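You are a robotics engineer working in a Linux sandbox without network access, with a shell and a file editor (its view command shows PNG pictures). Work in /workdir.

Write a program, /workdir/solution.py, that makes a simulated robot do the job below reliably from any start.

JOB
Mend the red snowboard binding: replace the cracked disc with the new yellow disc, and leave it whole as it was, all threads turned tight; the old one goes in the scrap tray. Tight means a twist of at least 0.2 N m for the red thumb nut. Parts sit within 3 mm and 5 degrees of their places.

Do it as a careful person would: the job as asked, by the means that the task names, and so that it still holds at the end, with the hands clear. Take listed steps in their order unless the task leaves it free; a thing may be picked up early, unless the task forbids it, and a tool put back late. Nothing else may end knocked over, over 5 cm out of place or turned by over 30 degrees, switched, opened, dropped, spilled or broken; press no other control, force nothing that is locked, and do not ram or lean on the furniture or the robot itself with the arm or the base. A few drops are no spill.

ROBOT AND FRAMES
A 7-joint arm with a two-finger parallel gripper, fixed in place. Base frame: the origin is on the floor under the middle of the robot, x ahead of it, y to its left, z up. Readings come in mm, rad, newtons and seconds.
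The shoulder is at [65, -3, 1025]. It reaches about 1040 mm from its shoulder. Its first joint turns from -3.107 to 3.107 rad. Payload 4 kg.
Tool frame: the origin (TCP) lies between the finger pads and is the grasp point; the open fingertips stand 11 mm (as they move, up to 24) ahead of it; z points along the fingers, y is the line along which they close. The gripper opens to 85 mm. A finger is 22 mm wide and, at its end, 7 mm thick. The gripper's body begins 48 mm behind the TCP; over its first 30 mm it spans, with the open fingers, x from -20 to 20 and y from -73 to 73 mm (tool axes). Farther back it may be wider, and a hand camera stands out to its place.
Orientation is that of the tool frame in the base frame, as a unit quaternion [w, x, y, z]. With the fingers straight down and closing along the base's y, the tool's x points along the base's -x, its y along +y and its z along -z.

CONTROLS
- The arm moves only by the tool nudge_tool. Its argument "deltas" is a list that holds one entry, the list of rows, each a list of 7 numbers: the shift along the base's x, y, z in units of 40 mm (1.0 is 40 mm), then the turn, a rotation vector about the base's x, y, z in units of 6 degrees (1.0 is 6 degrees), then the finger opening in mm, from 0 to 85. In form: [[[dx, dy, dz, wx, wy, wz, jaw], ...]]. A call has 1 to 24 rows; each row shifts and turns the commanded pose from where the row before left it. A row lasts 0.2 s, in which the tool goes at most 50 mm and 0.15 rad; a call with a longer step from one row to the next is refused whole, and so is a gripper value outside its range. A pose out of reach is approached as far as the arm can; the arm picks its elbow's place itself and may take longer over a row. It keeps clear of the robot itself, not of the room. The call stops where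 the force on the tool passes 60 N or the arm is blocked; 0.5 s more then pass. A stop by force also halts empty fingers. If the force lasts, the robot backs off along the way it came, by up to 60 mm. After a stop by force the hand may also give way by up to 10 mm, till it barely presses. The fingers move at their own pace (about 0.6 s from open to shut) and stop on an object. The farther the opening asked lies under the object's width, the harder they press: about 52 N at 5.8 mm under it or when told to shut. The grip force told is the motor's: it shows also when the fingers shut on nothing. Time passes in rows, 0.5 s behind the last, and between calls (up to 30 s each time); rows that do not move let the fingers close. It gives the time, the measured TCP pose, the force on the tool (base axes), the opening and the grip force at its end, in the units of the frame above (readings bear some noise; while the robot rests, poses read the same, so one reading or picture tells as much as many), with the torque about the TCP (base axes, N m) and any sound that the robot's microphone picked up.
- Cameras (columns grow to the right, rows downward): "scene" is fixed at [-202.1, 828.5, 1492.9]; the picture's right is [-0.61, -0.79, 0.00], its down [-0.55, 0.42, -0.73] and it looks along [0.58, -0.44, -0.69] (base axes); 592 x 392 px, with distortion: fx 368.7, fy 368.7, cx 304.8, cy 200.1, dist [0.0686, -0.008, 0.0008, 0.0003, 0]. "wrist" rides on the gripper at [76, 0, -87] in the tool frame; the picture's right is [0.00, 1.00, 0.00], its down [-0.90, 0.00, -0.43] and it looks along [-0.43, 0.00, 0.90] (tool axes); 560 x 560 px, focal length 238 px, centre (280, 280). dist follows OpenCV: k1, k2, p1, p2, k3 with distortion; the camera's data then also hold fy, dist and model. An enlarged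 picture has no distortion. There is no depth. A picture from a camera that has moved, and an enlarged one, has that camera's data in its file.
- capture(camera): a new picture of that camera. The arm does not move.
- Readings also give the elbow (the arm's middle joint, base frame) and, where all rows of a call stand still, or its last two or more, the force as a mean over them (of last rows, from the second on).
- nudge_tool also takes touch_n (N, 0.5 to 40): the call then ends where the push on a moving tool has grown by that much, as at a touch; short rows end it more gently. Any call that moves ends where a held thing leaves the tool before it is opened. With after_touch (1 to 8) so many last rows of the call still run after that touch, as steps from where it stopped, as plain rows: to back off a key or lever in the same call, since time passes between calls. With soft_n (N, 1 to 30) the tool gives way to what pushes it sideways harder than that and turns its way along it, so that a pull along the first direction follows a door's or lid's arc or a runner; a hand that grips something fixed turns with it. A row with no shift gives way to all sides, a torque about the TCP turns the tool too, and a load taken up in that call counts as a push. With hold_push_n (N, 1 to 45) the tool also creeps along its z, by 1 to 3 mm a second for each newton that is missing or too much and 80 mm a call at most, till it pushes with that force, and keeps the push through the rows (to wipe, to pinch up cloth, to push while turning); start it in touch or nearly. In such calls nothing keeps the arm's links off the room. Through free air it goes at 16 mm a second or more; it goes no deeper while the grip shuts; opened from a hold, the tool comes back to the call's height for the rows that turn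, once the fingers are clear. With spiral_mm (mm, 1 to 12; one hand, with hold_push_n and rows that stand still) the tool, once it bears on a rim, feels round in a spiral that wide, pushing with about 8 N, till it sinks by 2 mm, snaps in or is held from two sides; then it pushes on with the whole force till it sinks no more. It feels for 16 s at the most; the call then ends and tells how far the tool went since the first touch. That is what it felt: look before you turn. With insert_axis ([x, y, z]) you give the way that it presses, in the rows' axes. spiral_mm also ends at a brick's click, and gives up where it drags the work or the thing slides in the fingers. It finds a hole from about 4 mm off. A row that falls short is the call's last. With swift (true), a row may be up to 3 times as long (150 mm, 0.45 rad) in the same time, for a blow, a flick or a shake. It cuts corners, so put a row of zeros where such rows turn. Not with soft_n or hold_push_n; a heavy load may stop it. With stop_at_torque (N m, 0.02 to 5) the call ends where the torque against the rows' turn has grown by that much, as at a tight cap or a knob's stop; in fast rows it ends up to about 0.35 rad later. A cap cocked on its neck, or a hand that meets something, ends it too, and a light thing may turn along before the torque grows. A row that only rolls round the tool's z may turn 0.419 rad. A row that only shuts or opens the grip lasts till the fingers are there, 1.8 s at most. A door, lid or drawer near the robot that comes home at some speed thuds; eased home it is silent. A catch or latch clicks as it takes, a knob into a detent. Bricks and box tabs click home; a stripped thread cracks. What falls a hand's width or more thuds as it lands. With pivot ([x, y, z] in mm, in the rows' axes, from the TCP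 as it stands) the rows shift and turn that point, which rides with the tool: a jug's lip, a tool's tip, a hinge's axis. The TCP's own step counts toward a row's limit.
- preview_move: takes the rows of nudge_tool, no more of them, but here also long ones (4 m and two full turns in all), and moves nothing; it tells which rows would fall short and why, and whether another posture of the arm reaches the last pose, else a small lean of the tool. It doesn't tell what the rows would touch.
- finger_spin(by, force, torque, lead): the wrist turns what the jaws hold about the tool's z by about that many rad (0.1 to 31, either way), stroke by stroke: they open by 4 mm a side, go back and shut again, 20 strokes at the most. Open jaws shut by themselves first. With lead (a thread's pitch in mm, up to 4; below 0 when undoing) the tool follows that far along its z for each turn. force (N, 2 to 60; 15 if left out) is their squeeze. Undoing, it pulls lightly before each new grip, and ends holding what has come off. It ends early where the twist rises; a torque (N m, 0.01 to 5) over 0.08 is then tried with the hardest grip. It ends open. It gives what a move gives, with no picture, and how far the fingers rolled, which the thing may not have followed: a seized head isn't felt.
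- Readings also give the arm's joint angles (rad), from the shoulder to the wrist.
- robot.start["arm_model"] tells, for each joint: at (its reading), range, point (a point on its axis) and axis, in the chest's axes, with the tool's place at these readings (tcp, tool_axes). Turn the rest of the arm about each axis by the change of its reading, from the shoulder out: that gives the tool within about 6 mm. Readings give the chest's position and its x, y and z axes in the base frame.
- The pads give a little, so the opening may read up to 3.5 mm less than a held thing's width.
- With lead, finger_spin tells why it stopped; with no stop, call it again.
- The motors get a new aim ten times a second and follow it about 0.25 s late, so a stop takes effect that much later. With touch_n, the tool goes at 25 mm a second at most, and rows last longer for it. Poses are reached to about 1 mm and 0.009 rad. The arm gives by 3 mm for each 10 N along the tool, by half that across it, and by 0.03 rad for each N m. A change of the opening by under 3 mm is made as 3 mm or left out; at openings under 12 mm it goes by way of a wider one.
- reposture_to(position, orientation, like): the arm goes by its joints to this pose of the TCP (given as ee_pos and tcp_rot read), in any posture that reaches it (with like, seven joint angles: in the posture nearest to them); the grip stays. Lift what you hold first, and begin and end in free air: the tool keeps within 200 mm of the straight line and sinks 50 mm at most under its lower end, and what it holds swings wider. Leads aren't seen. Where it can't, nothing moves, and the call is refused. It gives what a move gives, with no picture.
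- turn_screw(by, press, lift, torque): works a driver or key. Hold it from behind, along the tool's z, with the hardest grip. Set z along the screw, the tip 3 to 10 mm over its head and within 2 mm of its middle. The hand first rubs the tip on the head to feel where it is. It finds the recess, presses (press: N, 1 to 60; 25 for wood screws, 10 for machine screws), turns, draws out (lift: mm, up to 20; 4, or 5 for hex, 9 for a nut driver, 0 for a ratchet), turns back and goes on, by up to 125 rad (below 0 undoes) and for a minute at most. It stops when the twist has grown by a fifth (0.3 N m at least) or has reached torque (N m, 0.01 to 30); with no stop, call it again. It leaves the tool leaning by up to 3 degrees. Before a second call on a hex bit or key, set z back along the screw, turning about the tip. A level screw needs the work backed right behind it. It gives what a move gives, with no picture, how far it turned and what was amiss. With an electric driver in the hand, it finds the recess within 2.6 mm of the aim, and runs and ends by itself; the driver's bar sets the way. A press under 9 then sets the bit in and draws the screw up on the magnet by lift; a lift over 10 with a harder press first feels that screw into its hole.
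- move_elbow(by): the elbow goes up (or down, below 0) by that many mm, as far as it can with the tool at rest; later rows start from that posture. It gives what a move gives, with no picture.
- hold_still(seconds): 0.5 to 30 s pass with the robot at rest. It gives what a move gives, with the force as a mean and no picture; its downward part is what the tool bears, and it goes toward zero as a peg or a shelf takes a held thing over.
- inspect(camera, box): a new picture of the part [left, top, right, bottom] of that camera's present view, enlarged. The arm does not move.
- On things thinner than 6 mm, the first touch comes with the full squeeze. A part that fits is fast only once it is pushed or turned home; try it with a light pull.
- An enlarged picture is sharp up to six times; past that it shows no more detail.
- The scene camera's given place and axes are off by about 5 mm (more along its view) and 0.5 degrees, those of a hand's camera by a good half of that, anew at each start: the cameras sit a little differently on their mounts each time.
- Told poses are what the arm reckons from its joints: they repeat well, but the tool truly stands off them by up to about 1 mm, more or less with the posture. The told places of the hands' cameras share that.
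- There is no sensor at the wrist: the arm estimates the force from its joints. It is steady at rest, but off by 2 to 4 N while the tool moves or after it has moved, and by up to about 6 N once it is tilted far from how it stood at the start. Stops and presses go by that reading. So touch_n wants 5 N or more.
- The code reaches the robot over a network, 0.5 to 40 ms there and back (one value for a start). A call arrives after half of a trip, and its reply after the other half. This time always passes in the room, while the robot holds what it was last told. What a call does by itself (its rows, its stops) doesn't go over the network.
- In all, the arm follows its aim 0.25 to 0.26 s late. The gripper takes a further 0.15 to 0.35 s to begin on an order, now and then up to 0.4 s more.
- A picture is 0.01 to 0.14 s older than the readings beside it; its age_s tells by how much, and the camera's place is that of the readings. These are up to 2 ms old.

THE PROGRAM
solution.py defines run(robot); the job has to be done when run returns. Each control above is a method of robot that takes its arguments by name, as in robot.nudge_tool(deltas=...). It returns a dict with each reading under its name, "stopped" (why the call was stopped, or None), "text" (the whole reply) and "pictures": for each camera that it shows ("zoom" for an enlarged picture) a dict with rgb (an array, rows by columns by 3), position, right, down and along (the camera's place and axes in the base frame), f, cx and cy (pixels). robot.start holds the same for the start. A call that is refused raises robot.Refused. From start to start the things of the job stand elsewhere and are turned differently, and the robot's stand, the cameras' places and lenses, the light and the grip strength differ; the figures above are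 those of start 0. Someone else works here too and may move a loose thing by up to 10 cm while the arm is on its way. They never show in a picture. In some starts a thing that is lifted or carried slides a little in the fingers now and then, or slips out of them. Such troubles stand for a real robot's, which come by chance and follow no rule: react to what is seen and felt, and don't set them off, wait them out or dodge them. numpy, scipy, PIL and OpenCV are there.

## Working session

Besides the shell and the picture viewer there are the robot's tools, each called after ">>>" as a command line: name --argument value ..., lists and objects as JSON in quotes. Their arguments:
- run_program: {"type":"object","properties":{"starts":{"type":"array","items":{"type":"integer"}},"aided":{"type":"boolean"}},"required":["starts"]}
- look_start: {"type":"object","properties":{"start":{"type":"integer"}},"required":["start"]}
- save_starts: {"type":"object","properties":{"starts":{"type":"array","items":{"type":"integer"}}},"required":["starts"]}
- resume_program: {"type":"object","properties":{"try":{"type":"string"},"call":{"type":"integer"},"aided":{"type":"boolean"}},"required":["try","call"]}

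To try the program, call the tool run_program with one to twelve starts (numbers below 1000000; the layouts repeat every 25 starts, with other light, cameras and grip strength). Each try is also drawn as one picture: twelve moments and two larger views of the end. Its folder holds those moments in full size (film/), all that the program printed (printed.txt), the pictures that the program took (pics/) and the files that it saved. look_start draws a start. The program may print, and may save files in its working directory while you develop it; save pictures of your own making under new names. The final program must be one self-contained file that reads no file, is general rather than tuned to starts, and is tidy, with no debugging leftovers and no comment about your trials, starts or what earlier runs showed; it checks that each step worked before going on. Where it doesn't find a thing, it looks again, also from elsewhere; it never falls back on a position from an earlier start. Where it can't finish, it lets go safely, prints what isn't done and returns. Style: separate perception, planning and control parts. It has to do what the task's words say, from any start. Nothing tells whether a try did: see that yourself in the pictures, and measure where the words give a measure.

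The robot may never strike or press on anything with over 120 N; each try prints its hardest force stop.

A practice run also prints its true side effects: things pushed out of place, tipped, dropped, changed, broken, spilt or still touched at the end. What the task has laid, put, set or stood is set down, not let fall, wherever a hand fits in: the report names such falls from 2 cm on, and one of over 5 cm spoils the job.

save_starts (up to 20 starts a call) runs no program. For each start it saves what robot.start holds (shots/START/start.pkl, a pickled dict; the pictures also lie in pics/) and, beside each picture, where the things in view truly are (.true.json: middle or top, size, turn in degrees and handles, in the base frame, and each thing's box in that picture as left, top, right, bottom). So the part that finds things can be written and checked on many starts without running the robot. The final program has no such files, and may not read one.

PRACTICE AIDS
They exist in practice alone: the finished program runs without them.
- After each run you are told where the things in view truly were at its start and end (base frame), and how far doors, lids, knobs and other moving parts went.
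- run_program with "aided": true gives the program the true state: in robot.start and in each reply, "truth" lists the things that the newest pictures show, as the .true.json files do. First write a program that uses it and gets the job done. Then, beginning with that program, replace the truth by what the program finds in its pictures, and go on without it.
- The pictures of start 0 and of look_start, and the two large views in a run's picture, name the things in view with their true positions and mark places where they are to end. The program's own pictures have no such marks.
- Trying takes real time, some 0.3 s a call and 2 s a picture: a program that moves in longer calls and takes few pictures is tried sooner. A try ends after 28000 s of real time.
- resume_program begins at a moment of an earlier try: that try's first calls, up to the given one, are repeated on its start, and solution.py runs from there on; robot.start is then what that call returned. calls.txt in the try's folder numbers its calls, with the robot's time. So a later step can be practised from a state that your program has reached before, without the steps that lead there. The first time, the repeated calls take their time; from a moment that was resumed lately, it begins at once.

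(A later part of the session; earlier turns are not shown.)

```bash
cd /workdir; cat src/f_plan.py src/g_arm.py
```

```text
# ================================================================ planning

UPPER_ARM, FOREARM, WRIST_TO_TCP = 420.7, 314.5, 309.5
LONGEST_SPAN, EASY_SPAN, WIDEST_TWIST, STEEPEST_LEAN = 726.0, 705.0, 160.0, 63.0
STAND_OFF = 45.0
CARD_FOOT, CARD_LEAN = 180.0, 0.55
CLEARINGS = [(0, 128, 0), (0, -160, 0), (150, 20, TABLE), (-140, 20, TABLE), (0, 370, TABLE)]
Transfer = namedtuple("Transfer", "grip goal cost")


def lean_and_facing(pose):
    """Splits a tool's orientation into a lean away from straight down and a heading."""
    lean = unit(np.cross((0, 0, -1), pose[:3, 2])) * tilt_of(pose @ DOWNWARD)
    return lean, heading((spin(-lean) @ pose)[:3, 0])


class Reach:
    """What the arm can do from its post, a point on its first joint's axis level with the shoulder."""

    def __init__(self, post):
        self.post = post

    def outward(self, point):
        return heading(np.subtract(point, self.post))

    def twist(self, tool):
        """How far the camera is turned from pointing away from the robot."""
        return wrap(lean_and_facing(tool)[1] - self.outward(apply(tool, (0, 0, -WRIST_TO_TCP))))

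    def strain(self, tool):
        """0 for an easy pose, more for an awkward one, infinite for one out of reach."""
        wrist = apply(tool, (0, 0, -WRIST_TO_TCP)) - self.post
        span = length(wrist)
        if (not 280 < span < LONGEST_SPAN or length(wrist[:2]) < 170 or tilt_of(tool @ DOWNWARD) > STEEPEST_LEAN
                or abs(self.twist(tool)) > WIDEST_TWIST + 2):
            return np.inf
        slope = np.arcsin(wrist[2] / span) - np.arccos((span ** 2 + FOREARM ** 2 - UPPER_ARM ** 2) / (2 * span * FOREARM))
        forearm = np.append(unit(wrist[:2]) * np.cos(slope), np.sin(slope))
        bend = np.degrees(np.arccos(np.clip(forearm @ tool[:3, 2], -1, 1)))
        return max(span - EASY_SPAN, 12 - bend, 0) / 4 + abs(self.twist(tool)) / 60 if bend < 111 else np.inf

    def route(self, start, goal, step):
        """Poses from start to goal, turning the way round that the last joint allows."""
        (lean, facing), (goal_lean, goal_facing) = lean_and_facing(start), lean_and_facing(goal)
        turn = wrap(goal_facing - facing)
        if abs(turn) > 10:
            turn += 360 * round((self.twist(goal) - self.twist(start) - turn) / 360)
        offset = goal[:3, 3] - start[:3, 3]
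        count = int(max(length(offset) / step, (abs(turn) + length(goal_lean - lean)) / 8)) + 1
        return [shift(*start[:3, 3] + t * offset) @ spin(lean + t * (goal_lean - lean))
                @ hand_pose((0, 0, 0), facing + t * turn) for t in np.arange(1, count + 1) / count]

    def elbow_sag(self, tool, elbow):
        """How far the elbow lies under the highest place it could have."""
        axis = unit(apply(tool, (0, 0, -WRIST_TO_TCP)) - self.post)
        spoke = elbow - self.post - axis * (axis @ (elbow - self.post))
        return length(spoke) * length(axis[:2]) - spoke[2]

    def viewpoints(self, mount, point, distance, angles):
        """Tool poses in reach that look at a point; an angle is the camera's turn off outward and its pitch."""
        for side, pitch in angles:
            tool = hand_pose((0, 0, 0), self.outward(point) + side, pitch + tilt_of(mount))
            tool = shift(*point - apply(tool @ mount, (0, 0, distance))) @ tool
            if self.strain(tool) < np.inf:
                yield tool


class Room:
    """The space that a set of placed meshes leaves free."""

    CELL, CELLS = 4.0, 500

    def __init__(self, bodies):
        self.points = np.vstack([apply(pose, mesh.cloud) for mesh, pose in bodies])

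    @cached_property
    def tree(self):
        return cKDTree(self.points)

    @cached_property
    def heights(self):
        heights = np.full((self.CELLS, self.CELLS), TABLE, np.float32)
        np.maximum.at(heights, self.cells(self.points), self.points[:, 2])
        return heights

    def cells(self, points):
        return tuple(np.clip(points[:, :2] / self.CELL + self.CELLS / 2, 0, self.CELLS - 1).astype(int).T)

    def admits(self, points, gap):
        return points[:, 2].min() > TABLE + gap and self.misses(points, gap)

    def misses(self, points, gap):
        return np.isinf(self.tree.query(points, distance_upper_bound=gap)[0]).all()

    def safe_height(self, poses, points, margin, headroom):
        """How high these poses' origins must lie for points that ride on them to pass over everything."""
        heights = cv2.dilate(self.heights, np.ones((2 * int(margin / self.CELL) + 1,) * 2, np.uint8))
        needed = [-np.inf]
        for pose in poses:
            placed = apply(pose, points)
            lift = (heights[self.cells(placed)] + headroom - placed[:, 2]).max()
            if lift > 0:
                needed.append(pose[2, 3] + lift)
        return max(needed)


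class Planner:
    """Chooses grips and ways."""

    def __init__(self, bench, reach):
        self.bench, self.reach, self.wrist = bench, reach, wrist_mesh().cloud[::6]

    def hand(self, jaw):
        return np.vstack([hand_mesh(round(jaw)).cloud, self.wrist])

    def way(self, start, goal, jaws, load=None, hold=None):
        """Corners of a way over everything, as low as is safe, while the opening goes from one of `jaws` to the other.

        `load` is a part held with the tool at `hold`.
        """
        room = Room(self.bench.bodies(load))
        hand = np.vstack([self.hand(jaw)[::5] for jaw in {*jaws, sum(jaws) / 2}])
        riders = [(hand, 9, 9), (apply(inv(hold), load.mesh.cloud), 9, load.slack)] if load else [(hand, 14, 14)]
        across, along, _ = goal[:3, 3] - start[:3, 3]
        bends = [[shift(across, 0, 0) @ start], [shift(0, along, 0) @ start]] if load and min(abs(across), abs(along)) > 40 else []
        ways = []
        for bend in [[]] + bends:
            corners = [start, *bend, goal]
            poses = [start] + [pose for leg in zip(corners, corners[1:]) for pose in self.reach.route(*leg, 10)]
            height = max(room.safe_height(poses, *rider) for rider in riders)
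            over = [raised(corner, max(height - corner[2, 3], 0)) for corner in corners]
            ways.append((max(height, 0) + 8 * len(bend), over if height > start[2, 3] else over[1:]))
        corners = min(ways, key=lambda way: way[0])[1]
        return corners + [goal] * bool(corners[-1][2, 3] > goal[2, 3])

    def viewpoint(self, mount, point, distance, angles, load=None):
        """The first pose in reach that looks at a point and keeps clear of things and of the card behind them."""
        room, hand = Room(self.bench.bodies(load)), self.hand(85)[::5]
        for farther in (0, 40, 80):
            for tool in self.reach.viewpoints(mount, point, distance + farther, angles):
                x, _, z = apply(tool, hand).T
                if room.safe_height([tool], hand, 20, 20) == -np.inf and np.all(x < CARD_FOOT + CARD_LEAN * (z - TABLE)):
                    return tool
        return None

    def strain(self, tool, lift):
        strain = self.reach.strain(tool)
        if strain < np.inf:
            strain = max(strain, self.reach.strain(raised(tool, lift)), self.reach.strain(backed(tool, STAND_OFF)))
        return strain

    def has_room(self, room, tool, grip):
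        """Whether the open hand can come to this pose and shut there."""
        return (room.admits(apply(tool, self.hand(grip.width)), 1.1)
                and all(room.admits(apply(backed(tool, back), self.hand(grip.opening)), 1.5) for back in (0, 20, STAND_OFF)))

    def suits(self, room, part, pose, grip):
        return self.strain(pose @ grip.pose, part.entry + 10) < np.inf and self.has_room(room, pose @ grip.pose, grip)

    def transfer(self, part, pose, goals, grips, held=False):
        """The easiest of the grips with which a part can be brought from a pose to one of the goals, or None."""
        room, options, verdicts = Room(self.bench.bodies(part)), [], {}
        for grip in grips:
            cost = grip.cost + (0 if held else self.strain(pose @ grip.pose, part.entry + 5))
            if cost < np.inf:
                options += [Transfer(grip, goal, cost + self.strain(goal @ grip.pose, part.entry + 10)) for goal in goals]
        for grip, goal, cost in sorted(options, key=lambda option: option.cost):
            start, end = pose @ grip.pose, goal @ grip.pose
            if cost < np.inf and id(grip) not in verdicts:
                verdicts[id(grip)] = held or self.has_room(room, start, grip)
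            if cost < np.inf and verdicts[id(grip)] and self.has_room(room, end, grip):
                way = self.way(raised(start, 12), raised(end, 12), (grip.width,) * 2, part, grip.pose)
                if all(self.reach.strain(corner) < np.inf for corner in way):
                    return Transfer(grip, goal, cost)
        return None

    def places(self, part, pose):
        """Free places for a part, with the side down that is down in this pose."""
        room, places = Room(self.bench.bodies(part)), []
        for turn in yaws(360, 30):
            points = apply(turn @ pose, part.mesh.cloud)
            foot = np.append((points.min(0) + points.max(0))[:2] / 2, points[:, 2].min())
            places += [shift(*clearing - foot) @ turn @ pose for clearing in CLEARINGS
                       if room.admits(points[::3] + clearing - foot + (0, 0, 11), 8)]
        return places

    def stands(self, part):
        """Free places for a part that is upright; the highback stands only at the board's edge."""
        return [part.park] * (part.park is not None) + self.places(part, HOME) * (part is not self.bench.highback)

    def fitting(self, part, grips):
        """The grips in which the hand meets the part with nothing but its pads."""
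        itself = Room([(part.mesh, HOME)])
        return [grip for grip in grips
                if all(itself.misses(apply(backed(grip.pose, back), self.hand(jaw)), 1.5)
                       for back, jaw in ((0, grip.width + 8), (0, grip.opening), (15, grip.opening), (30, grip.opening)))]

    def stopover(self, part, goals):
        """For a part that lies awkwardly: a transfer that stands it up, or else one that lays it more handily."""
        room, grips = Room(self.bench.bodies(part)), part.grips + self.fitting(part, part.spare_grips)
        stands = [pose for pose in self.stands(part) if self.transfer(part, pose, goals, part.grips)]
        transfer = self.transfer(part, part.pose, stands, grips)
        if transfer is None:
            righting = [grip for grip in grips if any(self.suits(room, part, pose, grip) for pose in stands)]
            places = self.places(part, part.pose)
            handy = [pose for pose in places if any(self.suits(room, part, pose, grip) for grip in righting)]
            transfer = self.transfer(part, part.pose, handy, grips) or self.transfer(part, part.pose, places, grips)
        return transfer
# ================================================================ control: the arm

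class Arm:
    """Moves the tool and keeps the latest readings, all in the frame `self.frame`."""

    GIVE = np.array([0.15, 0.15, 0.3])      # mm per newton, in the tool's axes

    def __init__(self, robot):
        self.robot, self.frame, self.reply = robot, HOME, robot.start
        self.reach = Reach(np.add(self.reply["chest position"], (60, 0, 0)))
        self.aim, self.jaw, self.sounds = self.tool, 85.0, []

    @property
    def tool(self):
        pose = shift(*self.reply["ee_pos"])
        pose[:3, :3] = Rotation.from_quat(np.roll(self.reply["tcp_rot"], -1)).as_matrix()
        return inv(self.frame) @ pose

    @property
    def force(self):
        return self.frame[:3, :3].T @ self.reply["wrist_force"]

    @property
    def width(self):
        return float(self.reply["grip_width"])

    def reframe(self, frame):
        """Go over to a frame given in the present one."""
        self.frame, self.aim = self.frame @ frame, inv(frame) @ self.aim
        self.reach.post = apply(inv(frame), self.reach.post)

    def note(self, reply):
        """Take in a reply; returns why the call ended early, or None."""
        self.reply = reply
        self.sounds += [line for line in reply["text"].splitlines() if line.startswith("heard")]
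        if reply["stopped"]:
            self.aim = self.tool
            if "left the tool" in reply["stopped"]:
                raise Slipped
        return reply["stopped"]

    def heard(self, sound):
        return any(sound in line for line in self.sounds)

    def send(self, poses, **options):
        """Run through the poses; returns why that ended early, or None."""
        for first in range(0, len(poses), 24):
            rows = []
            for pose in poses[first:first + 24]:
                offset, turn = pose[:3, 3] - self.aim[:3, 3], rotvec(pose @ inv(self.aim))
                rows.append([*self.frame[:3, :3] @ offset / 40, *self.frame[:3, :3] @ turn / 6, self.jaw])
                self.aim = pose
            stopped = self.note(self.robot.nudge_tool(deltas=[np.array(rows).tolist()], **options))
            if stopped:
                return stopped
        return None

    def move(self, goal, step=20.0, **options):
        return self.send(self.reach.route(self.aim, goal, step), **options)

    def rest(self, rows=2, **options):
        return self.send([self.aim] * rows, **options)

    def set_jaw(self, opening):
        self.jaw = float(opening)
        self.rest(1)

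    def travel(self, corners, step):
        """Go through free air by way of these poses."""
        poses = []
        for start, corner in zip([self.aim] + corners, corners):
            poses += self.reach.route(start, corner, step) + [corner]
        if self.send(poses):
            self.move(raised(self.aim, 20))
            raise Trouble("something is in the arm's way")
        sag = self.reach.elbow_sag(self.tool, apply(inv(self.frame), self.reply["elbow"]))
        if sag > 30:
            self.note(self.robot.move_elbow(by=float(sag - 5)))
        if not within(self.tool, self.aim, 3, 2):
            self.settle(corners[-1])

    def settle(self, goal):
        """Come to a pose nearby in free air as exactly as the arm can."""
        self.move(goal)
        for _ in range(3):
            self.rest(1)
            if within(self.tool, goal, 0.45, 0.3):
                break
            error = inv(goal) @ self.tool
            self.aim = goal @ screw(np.append(error[:3, 3], rotvec(error)) * (1 if apart(self.tool, goal)[0] > 2 else 0.75))
            self.move(goal)

    def feel(self, goal, force=7):
        """Go slowly toward a pose till something is touched; returns how far short of it the tool is."""
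        self.move(goal, 4, touch_n=force)
        return apart(self.tool, goal)[0]

    def ease(self):
        """Give way till the tool no longer presses or pulls."""
        for _ in range(4):
            if length(self.force) < 6:
                break
            self.move(self.aim @ shift(*self.GIVE * (self.force @ self.aim[:3, :3])))
        self.aim = self.tool

    def press(self, most=50):
        """Push down ever harder till something snaps home; returns whether it did."""
        for wanted in (22, 32, 42, most, most, most):
            if self.heard("snap") or self.force[2] > most - 3:
                break
            if self.move(raised(self.aim, -max(wanted - self.force[2], 3) * 0.3), 3):
                break
        self.ease()
        return self.heard("snap")

    def is_held_down(self):
        """Try with a light pull whether what the fingers hold is fast."""
        start, height = self.aim, self.tool[2, 3]
        self.move(raised(start, 5))
        if self.tool[2, 3] > height + 2.5:
            return False
        self.move(start)
        return True

    def roll_to(self, twist, rise=0.0, **options):
        """Roll the upright tool about its own axis to that twist, rising by `rise` first."""
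        start, turn = raised(self.aim, rise), twist - self.reach.twist(self.aim)
        count = int(abs(turn) / 22) + 1
        return self.send([start] + [start @ rot_z(-turn * k / count) for k in range(1, count + 1)], **options)

    def tighten(self, torque):
        """Turn what lies between the fingers clockwise to that torque; returns whether it was reached."""
        for _ in range(4):
            self.note(self.robot.finger_spin(by=15, force=30, torque=torque, lead=PITCH))
            self.aim, self.jaw = self.tool, self.width
            if "torque asked for" in self.reply["text"]:
                return True
        return False
```

```bash
cd /workdir; cat src/d_vision.py src/e_eyes.py
```

```text
# ================================================================ perception: pictures and model fits

HUES = {RED: 3, YELLOW: 4, BEIGE: 5, PALE: 6}


def hue_scores(rgb):
    """How red, yellow, beige and pale each pixel is, from 0 to 1."""
    r, g, b = np.moveaxis(rgb, -1, 0)
    red = (r - g - np.abs(g - b)) / (r + 25)
    yellow = (g - b - 0.6 * np.abs(r - g)) / (np.maximum(r, g) + 25)
    beige = np.minimum(yellow * 2.2, (0.42 - yellow) * 4)
    light = np.maximum(np.maximum(r, g), b)
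    pale = np.minimum((np.minimum(np.minimum(r, g), b) / (light + 1) - 0.74) / 0.1, (light - 100) / 40)
    return np.clip(np.dstack([red / 0.45, (yellow - 0.1) / 0.25, beige / 0.35, pale]), 0, 1)


class View:
    """A picture with its pinhole camera; `tool` and `jaw` tell where the hand stood in it."""

    def __init__(self, picture, pose, balance=(1, 1, 1), tool=None, jaw=None):
        self.pose, self.tool, self.jaw = pose, tool, jaw
        self.f = float(picture["f"])
        self.centre = np.array([picture["cx"], picture["cy"]], float) - 0.5
        rgb = np.asarray(picture["rgb"])[..., :3]
        if picture.get("dist") is not None:
            lens = np.array([[self.f, 0, self.centre[0]], [0, picture.get("fy", self.f), self.centre[1]], [0, 0, 1]])
            plain = lens.copy()
            plain[1, 1] = self.f
            rgb = cv2.undistort(rgb, lens, np.array(picture["dist"], float), None, plain)
        rgb = cv2.GaussianBlur(rgb.astype(np.float32), (0, 0), 0.6) * np.float32(balance)
        self.image = np.dstack([rgb, hue_scores(rgb)]).astype(np.float32)
        self.size = np.array(rgb.shape[1::-1])

    def hue(self, material):
        return self.image[..., HUES[material]]

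    def pixels(self, local):
        """Pixels of points given in the camera's frame."""
        return local[..., :2] / np.maximum(local[..., 2:], 1e-3) * self.f + self.centre

    def project(self, points):
        return self.pixels(apply(inv(self.pose), points))

    def rays(self, pixels):
        flat = (np.asarray(pixels, float) - self.centre) / self.f
        return np.concatenate([flat, np.ones(flat.shape[:-1] + (1,))], -1)

    def on_level(self, pixels, z):
        """Where the pixels' rays meet the level z."""
        rays = self.rays(pixels) @ self.pose[:3, :3].T
        return self.pose[:3, 3] + rays * (z - self.pose[2, 3]) / np.minimum(rays[..., 2:], -1e-3)

    def scale(self, point):
        """Pixels per mm at that point."""
        return self.f / max(apply(inv(self.pose), point)[2], 20)

    def holds(self, pixels, margin=0):
        return np.all((pixels >= margin) & (pixels <= self.size - 1 - margin), axis=-1)

    def sample(self, pixels):
        """Colour and hue scores at an array (n, m, 2) of pixel places."""
        where = np.asarray(pixels, np.float32)
        return np.dstack([cv2.remap(part, where, None, cv2.INTER_LINEAR, borderMode=cv2.BORDER_REPLICATE)
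                          for part in (self.image[..., :3], self.image[..., 3:])])

    def hand(self):
        return [] if self.tool is None else [(hand_mesh(round(self.jaw), 1), self.tool)]


class Cover:
    """Tells which surface of a set of placed meshes a camera's rays meet first."""

    def __init__(self, view, bodies):
        corners, materials = [np.zeros((0, 3, 3))], [np.zeros(0, int)]
        for mesh, pose in bodies:
            triangles = apply(inv(view.pose) @ pose, mesh.points)[mesh.faces]
            facing = np.linalg.det(triangles) < -1e-6
            corners.append(triangles[facing])
            materials.append(mesh.materials[facing])
        corners = np.concatenate(corners)
        self.view = view
        self.materials = np.append(np.concatenate(materials), OPEN_AIR)
        self.walls = np.cross(corners, np.roll(corners, -1, axis=1)).astype(np.float32)
        self.volumes = np.linalg.det(corners).astype(np.float32)

    def first(self, pixels):
        """Depth and material of the nearest surface at each pixel."""
        rays = self.view.rays(pixels).astype(np.float32)
        a, b, c = (rays @ self.walls[:, k].T for k in range(3))
        depth = np.full((len(rays), len(self.materials)), 1e6, np.float32)
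        depth[:, -1] = 1e5
        row, face = np.nonzero((a <= 0) & (b <= 0) & (c <= 0))
        depth[row, face] = self.volumes[face] / np.minimum(a[row, face] + b[row, face] + c[row, face], -1e-6)
        nearest = depth.argmin(1)
        return depth[np.arange(len(rays)), nearest], self.materials[nearest]

    def chart(self, grid):
        """The material seen at each point of a grid of pixels."""
        parts = np.array_split(grid.reshape(-1, 2), grid.size // 8000 + 1)
        return np.concatenate([self.first(part)[1] for part in parts]).reshape(grid.shape[:2])


class Outline:
    """Points on the visible contours of one placed mesh, and the picture's edges next to them."""

    def __init__(self, view, mesh, pose, cover, spacing=4.0):
        local = apply(inv(view.pose) @ pose, mesh.points)
        facing = np.linalg.det(local[mesh.faces]) < 0
        pair = facing[mesh.edge_faces]
        chosen = (pair[:, 0] != pair[:, 1]) & (local[mesh.edges, 2].min(1) > 15)
        edges = mesh.edges[chosen]
        faces = np.where(pair[chosen, 0], mesh.edge_faces[chosen, 0], mesh.edge_faces[chosen, 1])
        flat = view.pixels(local)
        along = flat[edges[:, 1]] - flat[edges[:, 0]]
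        normals = unit(along[:, ::-1] * (1, -1))
        inward = flat[mesh.faces[faces]].mean(1) - flat[edges[:, 0]]
        normals *= np.where((normals * inward).sum(1) > 0, -1, 1)[:, None]
        ends = np.concatenate([[0], np.cumsum(np.minimum(np.linalg.norm(along, axis=1), 600))])
        marks = np.arange(spacing / 2, ends[-1], max(spacing, ends[-1] / 900))
        which = np.searchsorted(ends, marks) - 1
        share = ((marks - ends[which]) / np.diff(ends)[which])[:, None]
        seen = local[edges[which, 0]] * (1 - share) + local[edges[which, 1]] * share
        pixels, normals = view.pixels(seen), normals[which]
        outside = cover.first(pixels + 2.5 * normals)
        keep = (view.holds(pixels, 4) & (cover.first(pixels)[0] > seen[:, 2] - 0.7)
                & (outside[1] != HAND) & (outside[1] != mesh.materials[faces[which]])
                & ((outside[0] > seen[:, 2] - 8) | (outside[1] == OPEN_AIR)))
        self.view, self.ends, self.share = view, edges[which][keep], share[keep]
        self.points = mesh.points[self.ends[:, 0]] * (1 - self.share) + mesh.points[self.ends[:, 1]] * self.share
        self.pixels, self.normals = pixels[keep], normals[keep]
        self.inside, self.outside = mesh.materials[faces[which]][keep], outside[1][keep]
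        self.hued = np.isin(self.inside, list(HUES)) | np.isin(self.outside, list(HUES))
        self.hued &= ~np.isin(self.inside, (SLOT, METAL)) & (self.outside != METAL)
        self.found = np.zeros(len(self.points), bool)
        self.targets = self.pixels

    def search(self, reach):
        """Find each point's edge within `reach` pixels: by hue where a side has one, else by contrast."""
        if not len(self.points):
            return self
        step = 0.5 if reach <= 8 else 1.0
        gap = 2
        offsets = np.arange(-round(reach / step) - 3 * gap, round(reach / step) + 3 * gap + 1) * step
        line = self.pixels[:, None] + self.normals[:, None] * offsets[:, None]
        across = self.normals[:, None, ::-1] * (1, -1)
        profile = sum(self.view.sample(line + k * across) for k in (-1.2, 0, 1.2)) / 3
        contrast = np.linalg.norm(profile[:, gap:-3 * gap, :3] - profile[:, 3 * gap:-gap, :3], axis=2)
        drop = profile[:, :-4 * gap] - profile[:, 4 * gap:]
        offsets = offsets[2 * gap:-2 * gap]
        strength = contrast / (25 + 0.3 * profile[:, 2 * gap:-2 * gap, :3].max(2))
        for side, sign in ((self.outside, -1), (self.inside, 1)):
            for material, channel in HUES.items():
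                rows = self.hued & (side == material)
                strength[rows] = sign * drop[rows, :, channel]
        rows = np.arange(len(strength))
        best = (strength * np.exp(-0.5 * (offsets / reach) ** 2)).argmax(1)
        near = np.abs(offsets - offsets[best, None]) <= 1.6
        peak = np.where(near, contrast, 0).argmax(1)
        inner = np.clip(peak, 1, len(offsets) - 2)
        before, top, after = (contrast[rows, inner + k] for k in (-1, 0, 1))
        fraction = np.clip(0.5 * (after - before) / np.maximum(2 * top - before - after, 1e-3), -1, 1)
        self.targets = self.pixels + self.normals * (offsets[inner] + fraction * step)[:, None]
        self.found = (strength[rows, best] > 0.2) & (peak == inner) & (self.hued | (reach <= 4))
        return self

    def misses(self, in_camera):
        """Pixel distances to the found edges if the mesh has this pose in the camera's frame."""
        return ((self.view.pixels(apply(in_camera, self.points)) - self.targets) * self.normals).sum(1)


def solve(residuals, values, spread, scale, rounds=3):
    """Robust Gauss-Newton; `spread` is how far each unknown is expected to lie from zero."""
    values, prior = np.array(values, float), np.diag(1 / np.square(spread))
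    for _ in range(rounds):
        now = residuals(values)
        slopes = np.stack([(residuals(values + 0.01 * axis) - now) / 0.01 for axis in np.eye(len(values))], 1)
        weights = 1 / (1 + (now / scale) ** 2) / max(scale, 1.5) ** 2
        values -= np.linalg.solve(slopes.T @ (slopes * weights[:, None]) + prior,
                                  slopes.T @ (weights * now) + prior @ values)
    return values


def fit(views, mesh, pose, others, spread, reach, pivot=None, camera_spread=None):
    """Move a mesh from `pose` until its outlines lie on the pictures' edges, up to `reach` mm away.

    `spread` tells how far it may shift and turn in the frame `pivot`; with `camera_spread` the
    views' camera is moved on its mount as well.  Gives the pose, the share of the outline that
    agrees, and the camera's correction.
    """
    pivot = shift(*apply(pose, mesh.middle)) if pivot is None else pivot
    relative, cameras = inv(pivot) @ pose, [view.pose for view in views]
    spread = np.concatenate([spread, camera_spread or []])
    values = np.zeros(len(spread))

    def split(values):
        return pivot @ screw(values[:6]) @ relative, screw(values[6:]) if camera_spread else HOME

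    def misses(values):
        pose, mount = split(values)
        return np.concatenate([outline.misses(inv(camera @ mount) @ pose)[outline.found]
                               for outline, camera in zip(outlines, cameras)])

    reaches = [reach * 0.6 ** step for step in range(12) if reach * 0.6 ** step > 1] + [1, 1]
    for reach in reaches:
        outlines, widths = [], []
        for view in views:
            widths.append(max(3.0, reach * view.scale(pivot[:3, 3])))
            cover = Cover(view, [(mesh, pose)] + others + view.hand())
            outlines.append(Outline(view, mesh, pose, cover).search(widths[-1]))
        if sum(outline.found.sum() for outline in outlines) < 12:
            return pose, 0.0, HOME
        values = solve(misses, values, spread, max(widths) / 4)
        pose, mount = split(values)
        for view, camera in zip(views, cameras):
            view.pose = camera @ mount
    agrees = [(outline.found & (np.abs(outline.misses(inv(view.pose) @ pose)) < width / 2))[outline.hued]
              for outline, view, width in zip(outlines, views, widths)]
    agrees = np.concatenate(agrees)
    return pose, float(agrees.sum() / (len(agrees) + 5)), mount


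def pixel_grid(middle, pitch, count):
    steps = np.arange(-count, count + 1) * pitch
    return np.stack(np.meshgrid(middle[0] + steps, middle[1] + steps), -1)


def grown(mask, radius):
    disc = cv2.getStructuringElement(cv2.MORPH_ELLIPSE, (2 * radius + 1,) * 2)
    return cv2.dilate(mask.astype(np.uint8), disc).astype(np.float32)


def unexplained(view, material, others, grid, pitch):
    """On a grid of pixels: the hue that neither known things nor the hand account for, and where one can tell."""
    chart = Cover(view, others + view.hand()).chart(grid)
    known = np.isin(chart, (material, HAND, SUN, DECK if material == PALE else SUN))
    clear = (1 - grown(known, 1)) * view.holds(grid)
    hue = cv2.GaussianBlur(view.hue(material), (0, 0), max(pitch / 2.5, 0.3))
    return cv2.remap(hue, grid.astype(np.float32), None, cv2.INTER_LINEAR) * clear, clear


def spots(view, mesh, material, others, level, allowed, count=4):
    """Points at about that level where the view shows most of the hue unexplained."""
    pitch = 3
    grid = pixel_grid(view.size / 2, pitch, view.size.max() // (2 * pitch))
    hue = unexplained(view, material, others, grid, pitch)[0]
    points = view.on_level(grid, level)
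    hue = np.where(allowed(points) & (hue > 0.45), hue, 0)
    found = []
    for _ in range(count):
        row, column = np.unravel_index(cv2.GaussianBlur(hue, (0, 0), 3).argmax(), hue.shape)
        near = np.linalg.norm(points - points[row, column], axis=2) < mesh.radius
        if hue[near].sum() < 2:
            break
        found.append(np.average(points[near], axis=0, weights=hue[near]))
        hue[near] = 0
    return found


def first_met(view, bodies, point):
    """The point, or a place just over whatever known thing hides it from the camera."""
    depth = Cover(view, bodies).first(view.project([point]))[0][0]
    local = apply(inv(view.pose), point)
    return apply(view.pose, local * min(1, (depth - 5) / local[2]))


class Matcher:
    """Slides the picture of a mesh over the hue that one view shows round a point."""

    def __init__(self, view, mesh, material, others, point):
        self.view, self.mesh, self.material, self.point = view, mesh, material, point
        self.pitch = max(1.25 * mesh.radius * view.scale(point) / 36, 0.7)
        self.count = int(1.25 * mesh.radius * view.scale(point) / self.pitch) + 4
        self.grid = pixel_grid(view.project(point), self.pitch, 2 * self.count)
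        self.hue, self.clear = unexplained(view, material, others, self.grid, self.pitch)

    def best(self, turn):
        """For the mesh turned this way: the best likeness, 0 to 1, and the ray on which its middle then lies."""
        inner = slice(self.count, -self.count)
        pose = shift(*self.point) @ turn @ shift(*-self.mesh.middle)
        chart = Cover(self.view, [(self.mesh, pose)]).chart(self.grid[inner, inner])
        shape = cv2.GaussianBlur((chart == self.material).astype(np.float32), (0, 0), 0.6)
        shared, shown, round_it = (cv2.matchTemplate(image, template, cv2.TM_CCORR) for image, template in (
            (self.hue, shape), (self.clear, shape), (self.hue, grown(chart != OPEN_AIR, 4))))
        likeness = 2 * shared / (0.75 * shown + 0.25 * shape.sum() + round_it + 3)
        row, column = np.unravel_index(likeness.argmax(), likeness.shape)
        ray = self.view.pose[:3, :3] @ self.view.rays(self.grid[row + self.count, column + self.count])
        return float(likeness[row, column]), unit(ray)


def guesses(views, mesh, material, others, point, turns, level=None):
    """Poses near a point for each of the turns, the likeliest first; `level` is the height of the mesh's middle."""
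    matchers = [Matcher(view, mesh, material, others, point) for view in views]
    found = []
    for turn in turns:
        scores, rays = zip(*(matcher.best(turn) for matcher in matchers))
        across = [np.eye(3) - np.outer(ray, ray) for ray in rays]
        upright = np.diag([0, 0, 1e-3 if level is None else 1e3])
        middle = np.linalg.solve(sum(across) + upright, sum(plane @ view.pose[:3, 3] for plane, view in zip(across, views))
                                 + upright @ (0, 0, point[2] if level is None else level))
        found.append((float(np.mean(scores)), shift(*middle) @ turn @ shift(*-mesh.middle)))
    return sorted(found, key=lambda guess: -guess[0])
ON_LEVEL = [8, 8, 0.3, 0.3, 0.3, 8]
UPRIGHT = [10, 10, 10, 0.3, 0.3, 15]
ANYHOW = [10, 10, 10, 15, 15, 15]
IN_FINGERS = [6, 0.7, 6, 2, 8, 2]
CERTAIN, SURE, SURE_OF_TRAY, SURE_IN_HAND = 0.82, 0.7, 0.62, 0.55     # shares of an outline that must agree


def recognise(views, mesh, material, others, point, turns, spread, level=None, tries=4):
    """The best pose of a mesh near a point, starting from the given turns, and how well it agrees."""
    fits = [fit(views, mesh, pose, others, spread, mesh.radius / 8 + 2)[:2]
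            for _, pose in guesses(views, mesh, material, others, point, turns, level)[:tries]]
    return max(fits, key=lambda found: found[1])


def recognise_anyhow(views, mesh, material, others, point):
    """Like `recognise`, for a thing that may have fallen over in any way."""
    turns = all_turns()
    for keep, step in ((24, 12), (16, 8), (10, 5)):
        best = [shift(*-pose[:3, 3]) @ pose for _, pose in guesses(views, mesh, material, others, point, turns)]
        best = distinct(best, keep, 2 * step)
        turns = best + [spin(step * axis) @ turn for turn in best for axis in np.vstack([np.eye(3), -np.eye(3)])]
    best = [shift(*-pose[:3, 3]) @ pose for _, pose in guesses(views, mesh, material, others, point, turns)]
    return recognise(views, mesh, material, others, point, distinct(best, 8, 15), ANYHOW, tries=8)


def distinct(turns, count, angle):
    """The first so many turns that differ from each other by more than an angle."""
    kept = []
    for turn in turns:
        if len(kept) < count and all(apart(turn, other)[1] > angle for other in kept):
            kept.append(turn)
    return kept


def find_binding(view, mesh, level, allowed):
    """The pose of the whole binding standing at about that level, or None."""
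    found = [guesses([view], mesh, RED, [], point, yaws(360), level + mesh.middle[2])[0]
             for point in spots(view, mesh, RED, [], level + mesh.middle[2], allowed)]
    likeness, pose = max(found, key=lambda guess: guess[0], default=(0, None))
    return fit([view], mesh, pose, [], [20, 20, 10, 0.05, 0.05, 10], 15)[0] if likeness > 0.55 else None


def find_in_hand(view, mesh, pose, others):
    """The pose of a held mesh that may have slid and swung from `pose`, and how well it agrees."""
    best = (pose, 0.0)
    for swing in (0, 7, -7, 15, -15):
        for slide in (0, 7, 14, 21, 28):
            start = shift(0, 0, -slide) @ view.tool @ rot_y(swing) @ inv(view.tool) @ pose
            found = fit([view], mesh, start, others, IN_FINGERS, 5, pivot=view.tool)[:2]
            best = max(best, found, key=lambda found: found[1])
            if best[1] > SURE:
                return best
    return best


def grey_balance(views, bodies):
    """Gains for red, green and blue that make the grey surfaces look grey."""
    colours = []
    for view in views:
        grid = pixel_grid(view.size / 2, 6, 45)
        colours.append(view.sample(grid)[Cover(view, bodies + view.hand()).chart(grid) == GREY, :3])
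    grey = np.median(np.vstack(colours), axis=0)
    return grey.mean() / grey


def camera_pose(picture):
    pose = shift(*picture["position"])
    pose[:3, :3] = np.transpose([picture["right"], picture["down"], picture["along"]])
    return pose


class Eyes:
    """Takes pictures and knows where they were taken from."""

    def __init__(self, arm):
        self.arm, self.lens = arm, arm.robot.start["pictures"]["wrist"]
        self.mount = inv(arm.tool) @ camera_pose(self.lens)
        self.balance = np.ones(3)

    def scene(self):
        picture = self.arm.robot.capture(camera="scene")["pictures"]["scene"]
        return View(picture, inv(self.arm.frame) @ camera_pose(picture))

    def wrist(self, points=None, spare=12):
        """The hand camera's whole view, or an enlargement of the points with some mm to spare."""
        self.arm.rest(1)
        camera = self.arm.tool @ self.mount
        if points is None:
            reply = self.arm.robot.capture(camera="wrist")
        else:
            reply = self.arm.robot.inspect(camera="wrist", box=self.box(apply(inv(camera), points), spare))
        picture = reply["pictures"]["wrist" if points is None else "zoom"]
        return View(picture, camera, self.balance, self.arm.tool, self.arm.width)

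    def box(self, local, spare):
        """A square of the view round points given in the camera's frame."""
        size = min(np.shape(self.lens["rgb"])[:2])
        scale = self.lens["f"] / np.maximum(local[:, 2:], 30)
        pixels = local[:, :2] * scale + (self.lens["cx"], self.lens["cy"])
        low, high = np.clip((pixels - spare * scale).min(0), 0, size), np.clip((pixels + spare * scale).max(0), 0, size)
        side = int(np.clip((high - low).max(), size / 6, size - 2))
        corner = np.clip((low + high - side) / 2, 0, size - side).astype(int).tolist()
        return corner + [corner[0] + side, corner[1] + side]
```

```bash
cd /workdir; cat src/b_mesh.py src/c_parts.py; cat dev/t11.py dev/t12.py dev/t10.py dev/brief.sh
```

```text
# ================================================================ shapes of the parts

OPEN_AIR, RED, YELLOW, BEIGE, PALE, DARK, GREY, METAL, SLOT, DECK, SUN, HAND = range(12)


class Mesh:
    """Closed triangle surfaces with a material for each triangle, and their edges."""

    def __init__(self, solids):
        self.solids = solids
        points, faces, materials = [], [], []
        count = 0
        for solid_points, solid_faces, material in solids:
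            points.append(solid_points)
            faces.append(solid_faces + count)
            materials.append(np.full(len(solid_faces), material))
            count += len(solid_points)
        self.points = np.vstack(points)
        self.faces = np.vstack(faces)
        self.materials = np.concatenate(materials)
        sides = np.sort(self.faces[:, [0, 1, 1, 2, 2, 0]].reshape(-1, 2), axis=1)
        order = np.lexsort(sides.T)
        self.edges = sides[order[::2]]
        self.edge_faces = order.reshape(-1, 2) // 3
        self.middle = (self.points.min(0) + self.points.max(0)) / 2
        self.radius = float(np.linalg.norm(self.points - self.middle, axis=1).max())

    @cached_property
    def cloud(self):
        """Points all over the surface, about 3 mm apart."""
        points = []
        for a, b, c in self.points[self.faces]:
            u, v = (np.linspace(0, 1, int(length(side) / 2.5) + 2) for side in (b - a, c - a))
            u, v = np.meshgrid(u, v)
            points += [a + np.outer(u[u + v <= 1], b - a) + np.outer(v[u + v <= 1], c - a),
                       np.linspace(b, c, int(length(c - b) / 2.5) + 2)]
        points = np.vstack(points)
        cells = np.round(points / 2.5).astype(np.int64) @ (1, 1 << 12, 1 << 24)
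        return points[np.unique(cells, return_index=True)[1]]


def joined(bodies):
    """One mesh made of several placed ones."""
    return Mesh([(apply(pose, points), faces, material)
                 for mesh, pose in bodies for points, faces, material in mesh.solids])


def loft(rings, material):
    """The solid through a series of convex rings with equally many corners."""
    rings = np.asarray(rings, float)
    count, corners = rings.shape[:2]
    index = np.arange(count * corners).reshape(count, corners)
    after = np.roll(index, -1, axis=1)
    faces = [np.stack([index[:-1], after[:-1], after[1:]], -1).reshape(-1, 3),
             np.stack([index[:-1], after[1:], index[1:]], -1).reshape(-1, 3)]
    for k in range(1, corners - 1):
        faces.append([index[0, [0, k + 1, k]], index[-1, [0, k, k + 1]]])
    faces = np.vstack(faces)
    points = rings.reshape(-1, 3)
    if np.linalg.det(points[faces]).sum() < 0:
        faces = faces[:, ::-1]
    return points, faces, material


def prism(outline, bottom, top, material, pose=np.eye(4)):
    return loft([apply(pose, [(x, y, z) for x, y in outline]) for z in (bottom, top)], material)


def block(x, y, half_x, half_y, bottom, top, material, pose=np.eye(4)):
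    outline = [(x + i * half_x, y + j * half_y) for i, j in ((-1, -1), (1, -1), (1, 1), (-1, 1))]
    return prism(outline, bottom, top, material, pose)


def turned(x, profile, material, steps=6):
    """A round solid with an upright axis; the profile lists heights and radii."""
    return loft([[(u, v, z) for u, v in circle(x, radius, steps)] for z, radius in profile], material)


def rounded(x, y, half_x, half_y, radius, steps=6):
    """Outline of a rectangle with round corners."""
    outline = []
    for quarter, (i, j) in enumerate(((1, 1), (-1, 1), (-1, -1), (1, -1))):
        for angle in np.radians(90 * quarter + 90 * (np.arange(steps) + 0.5) / steps):
            outline.append((x + i * (half_x - radius) + radius * np.cos(angle),
                            y + j * (half_y - radius) + radius * np.sin(angle)))
    return outline


def circle(x, radius, steps=6):
    return rounded(x, 0, radius, radius, radius, steps)


def mirrored(rows):
    """A series of points from the plane y = 0 outward, completed by its mirror image."""
    rows = np.array(rows, float)
    return np.vstack([rows[:0:-1] * (1, -1, 1), rows])


TABLE = -32.0
STRAP_X, HIGHBACK_X, SOCKET_Y = -34.8, 39.3, 62.5
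STUD_X, FLANGE_TOP, BAR_TOP, PITCH = 25.0, 7.7, 17.0, 1.0
WALL = 3.9
HIGHBACK_FOOT = mirrored([(90.4, 0, 35.5), (89.4, 12.7, 35.5), (86.7, 25.8, 35.5), (81.8, 37.8, 35.5),
                          (75.7, 47.9, 35.5), (68.2, 55.7, 35.5), (58.8, 61.8, 35.5), (46.8, 64.2, 35.5)])
HIGHBACK_RIM = mirrored([(106.4, 0, 136.6), (105.2, 12.7, 136.6), (101.8, 24.7, 136.2), (94.5, 36.7, 128.4),
                         (83.9, 47.1, 105.9), (68.4, 57.4, 67.8), (62.4, 60.5, 58.2), (45.8, 64.7, 55.8)])


def tabs(x):
    return [block(x, side * SOCKET_Y, 8.8, 1.8, 18.2, 44.2, DARK) for side in (-1, 1)]


def baseplate_mesh():
    solids = [prism(rounded(4.2, 0, 90.4, 52.3, 21.2, 4), 0, 5, DARK)]
    for side in (-1, 1):
        solids.append(block(2.2, side * 53.8, 61.5, 5.7, 5, 17, DARK))
        for x in (STRAP_X, HIGHBACK_X):
            solids += [block(x, side * SOCKET_Y, 13.8, 6.3, 17.8, 32.8, RED),
                       block(x, side * SOCKET_Y, 9.7, 2.6, 31.8, 32.85, SLOT),
                       block(x, side * SOCKET_Y, 13.8, 6.3, 5, 17.8, DARK)]
    for x in (-64.2, 68.2):
        solids.append(turned(x, ((5, 4), (10.6, 4), (14, 1.9)), RED, 3))
    return Mesh(solids)


def highback_mesh():
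    foot, rim = HIGHBACK_FOOT, HIGHBACK_RIM
    out = WALL * unit(np.cross(np.gradient(foot, axis=0), (0, 0, 1)))
    cushion = block(-2.05, 0, 2.05, 15.2, 0, 58.3, GREY, shift(92.3, 0, 74.3) @ rot_y(9.2))
    return Mesh([loft(np.stack([foot, rim, rim - out, foot - out], 1), RED), cushion] + tabs(HIGHBACK_X))


def strap_mesh():
    knots = mirrored([(22.2, 0, 93.9), (21.2, 16.5, 92.4), (18.8, 31.8, 87.8), (15.6, 44.6, 80.6),
                      (12.5, 54.9, 70.9), (9.5, 62.2, 57.5), (8.7, 64.5, 44.3)])
    edge = CubicSpline(np.arange(13), knots)(np.linspace(0, 12, 25))
    half, arch = edge * (1, 0, 0), edge * (0, 1, 1) + (STRAP_X, 0, 0)
    inward = 7.1 * unit(np.cross(np.gradient(arch, axis=0), (1, 0, 0)))
    band = loft(np.stack([arch - half, arch + half, arch + half + inward, arch - half + inward], 1), RED)
    buckles = [block(0, 0, 6.8, 11.3, -2.3, 2.3, METAL, shift(STRAP_X, side * 55.9, 73.9) @ rot_x(-side * 49.1))
               for side in (-1, 1)]
    return Mesh([band] + buckles + tabs(STRAP_X))


def footbed_mesh():
    widths = [(-83.4, 23.6), (-69.4, 37.6), (-44.8, 37.7), (-14.5, 26.8), (30, 26.8), (59.1, 30.4), (82.2, 27.8),
              (92.8, 12.6)]
    sole = loft([[(x, -y, 28.9), (x, y, 28.9), (x, y, 33.9), (x, -y, 33.9)] for x, y in widths], GREY)
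    stripes = [block(x, 0, 1.6, 20.1, 33, 34, RED) for x in (-68.3, -60.3, -52.3, 51.8, 59.8)]
    return Mesh([sole, block(-67, 0, 13.6, 21.8, 5, 28.9, GREY), block(68.3, 0, 12.8, 21.7, 5, 28.9, GREY)] + stripes)


def disc_mesh(material):
    holes = [prism(circle(side * STUD_X, 3.4, 3), BAR_TOP - 1, BAR_TOP + 0.15, DARK) for side in (-1, 1)]
    return Mesh([prism(circle(0, 43.9, 10), 5.3, FLANGE_TOP, material), prism(circle(0, 38), 0.5, 5.3, material),
                 prism(rounded(0, 0, 40.4, 15.3, 15.3), FLANGE_TOP, BAR_TOP + 0.1, material)] + holes)


def nut_mesh():
    return Mesh([turned(0, ((0, 11.2), (1, 12.1), (9, 12.1), (10, 11.7)), RED), prism(circle(0, 3.2, 3), -0.05, 10.05, SLOT)])


def studs_mesh():
    return Mesh([prism(circle(side * STUD_X, 2.6, 3), 0, 23, METAL) for side in (-1, 1)])


def tray_mesh():
    """The tray with its walls drawn in, since only its brim makes a sharp outline."""
    foot, brim, lip, floor = (np.insert(rounded(0, 0, 75 - inset, 62.5 - inset, radius, 3), 2, z, axis=1)
                              for inset, radius, z in ((15, 4, 0), (0, 12, 23.5), (3, 9, 23.5), (14, 4, 4)))
    sections = np.stack([foot, brim, lip, floor], 1)
    return Mesh([loft([foot, floor], PALE), loft(sections[:7], PALE), loft(sections[[6, 7, 8, 9, 10, 11, 0]], PALE)])


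def bench_mesh():
    """The snowboard with its painted sun and its clamps, and the bulk of the blue binding."""
    nose = np.array([(0, 0, 98.5), (160, 0, 100), (345, 0, 110), (380, 5, 109), (410, 14, 98), (435, 24, 68), (452, 36, 15)])
    sections = np.vstack([nose[:0:-1] * (-1, 1, 1), nose]) - (160, 0, 0)
    solids = [loft([[(-x, y, z - 10), (x, y, z - 10), (x, y, z), (-x, y, z)] for y, z, x in sections], DECK),
              prism(circle(0, 37), 0, 1.5, SUN, shift(44, 190, 0)),
              block(4, -320, 91, 69, 0, 34, DECK), block(STRAP_X, -320, 22, 65, 0, 94, DECK),
              block(85, -320, 22, 55, 0, 137, DECK), block(55, -320, 25, 65, 0, 60, DECK)]
    return Mesh(solids + [block(x, y, 16, 18, TABLE, 12, DECK) for x in (-116, 116) for y in (141, -461)])


def tip_reach(jaw):
    """How far the fingertips stand ahead of the TCP at this opening."""
    return 11 + 57.15 * (np.sqrt(1 - (jaw / 114.3 - 0.094) ** 2) - 0.76)


@lru_cache(maxsize=None)
def hand_mesh(jaw, spare=0):
    """The gripper at this opening in the tool frame, with some mm to spare all round."""
    y, z = jaw / 2, tip_reach(jaw)
    solids = [block(0, 0, 23 + spare, 39 + spare, -100, spare - 48, HAND)]
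    links = [(z - 10 + 4 * spare, 8, y + 6, y + 9 + 3 * spare), (z - 28, 14, y + 5, y + 21), (z - 38, 20, y + 4, y + 32),
             (-62, 20, min(y + 4, 5), max(y + 34, 60)), (-100, 20, 5, 73)]
    for side in (-1, 1):
        solids.append(block(0, side * (y + 3.5 + spare / 2), 11 + spare, 3.5 + spare, z - 38, z + spare, HAND))
        solids.append(loft([[(i * (x + spare), side * edge, h) for i, edge in
                             ((-1, inner), (1, inner), (1, outer + 2 * spare), (-1, outer + 2 * spare))]
                            for h, x, inner, outer in links], HAND))
    return Mesh(solids)


def wrist_mesh():
    """The camera and the arm's last links, in the tool frame."""
    return Mesh([block(50, 0, 50, 46, -130, -72, HAND), prism(circle(0, 50, 3), -360, -80, HAND)])
from t10 import *
rng=np.random.default_rng(int(sys.argv[1])); name=sys.argv[2]
for trial in range(int(sys.argv[3])):
    post=np.array([[-523,28,254.],[-622,-72,254],[-455,-80,254],[-572,-122,254]][trial%4])
    b=S.Bench(); P=S.Planner(b,S.Reach(post))
    b.new_disc.pose=S.shift(100,340,-32.5); b.tray.pose=S.shift(-70,400,-32)
    p=getattr(b,name) if name!='nut' else b.nuts[0]
    if name!='strap': b.strap.pose=b.strap.park; b.strap.fast=False
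    if name=='nut':
        for q in (b.highback,b.footbed): q.pose=q.park; q.fast=False
    R=[r for r in rests(p.mesh) if abs(r[0][2])<(.7 if name!='nut' else .1)]; n=R[rng.integers(len(R))][0]
    room=S.Room(b.bodies(p))
    while True:
        pose=lay(p.mesh,n,rng.uniform(0,360) if rng.random()<.4 else rng.normal(0,15),(rng.uniform(-40,40),rng.uniform(-190,-100)))
        c=S.apply(pose,p.mesh.cloud)
        if room.misses(c[c[:,2]>5],2): break
    p.pose=pose; out=[]; t=time.time(); goals=[p.park] if trial%2 else [p.home]
    for k in range(4):
        r=P.transfer(p,p.pose,goals,p.grips)
        if r: out.append(f'direct {r.cost:.0f}'); break
        r=P.stopover(p,goals)
        if r is None: out.append('NONE'); break
        out.append(f"-> {S.apply(r.goal,p.mesh.middle).round()} tilt {S.tilt_of(r.goal):.0f} leans {S.tilt_of(p.pose@r.grip.pose@S.DOWNWARD):.0f}/{S.tilt_of(r.goal@r.grip.pose@S.DOWNWARD):.0f} w{r.grip.width} c{r.cost:.0f}"); p.pose=r.goal
    print(post[:2],n.round(1),S.apply(pose,p.mesh.middle).round(),out,f'{time.time()-t:.0f}s',flush=True)
from t10 import *
b=S.Bench(); P=S.Planner(b,S.Reach(np.array([-523,28,254.])))
for p in (b.strap,b.highback):
    G=P.fitting(p,p.spare_grips); R=[lay(p.mesh,r[0],0,(0,0)) for r in rests(p.mesh) if abs(r[0][2])<.7]
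    seen={}
    for g in G:
        pt=tuple(S.apply(g.pose,(0,0,S.tip_reach(g.width)-9)).round().tolist())
        if pt[1]>=0 and g.pose[2,0]>=0: seen.setdefault(pt,[]).append('/'.join(f'{S.tilt_of(q@g.pose@S.DOWNWARD):.0f}' for q in [S.HOME]+R))
    for k,v in seen.items(): print(p.name,k,v)
from core import *
import time
from scipy.spatial import ConvexHull
def rests(m):
    pl=ConvexHull(m.points).equations; c=m.cloud.mean(0); out=[]
    for n,o in zip(pl[:,:3],pl[:,3]):
        h=-(n@c+o); f=c+n*h
        if (pl[:,:3]@f+pl[:,3]).max()<.01 and all(n@x[0]<.97 for x in out): out.append((n,h))
    return out
def lay(m,n,yaw,xy,z=0):
    ax=np.cross(n,(0,0,-1)); R=S.spin(S.unit(ax if S.length(ax)>1e-6 else (1,0,0))*np.degrees(np.arccos(np.clip(-n[2],-1,1)))); R=S.rot_z(yaw)@R
    p=S.apply(R,m.points); c=(p.min(0)+p.max(0))/2
    return S.shift(xy[0]-c[0],xy[1]-c[1],z-p[:,2].min())@R
if __name__=='__main__':
    b=S.Bench(); P=S.Planner(b,S.Reach(np.array([-523,28,254.])))
    for p in (b.strap,b.highback,b.footbed,b.nuts[0]):
        t=time.time(); print(p.name,len(p.spare_grips),len(P.fitting(p,p.spare_grips)),f'{time.time()-t:.1f}s',[(n.round(2).tolist(),round(h)) for n,h in rests(p.mesh)][:9])
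#!/bin/bash
# brief.sh run : the unusual lines of each log
for d in $(ls -dv /workdir/runs/$1_start*); do echo "== $(basename $d) $(tail -1 $d/log.txt | cut -c1-8) $(head -c 300 $d/printed.txt | tr '\n' ' ')"
python3 - $d <<'P'
import sys,re
L=open(sys.argv[1]+'/log.txt').read().split('\n')
for l in L:
    odd=re.search(r'EXC|FAILED|STOPOVER|put_aside|False|Error|INJECT|search (?!yellow)|left the tool|thud|crack\b|blocked|force',l) and 'is_held_down' not in l
    m=re.search(r'in-hand \d+ moved \[(.*?)\]\[(.*?)\] ([\d.]+)',l)
    if m: odd=max(abs(float(x)) for x in m[1].split())>2.5 or max(abs(float(x)) for x in m[2].split())>3 or float(m[3])<.62
    m=re.search(r'confirm.* True ([\d.]+) moved \[(.*?)\]',l)
    if m: odd=float(m[1])<.76 or float(m[2].split()[0])>3
    if odd: print(re.sub(' +',' ',l)[:190])
P
done
```

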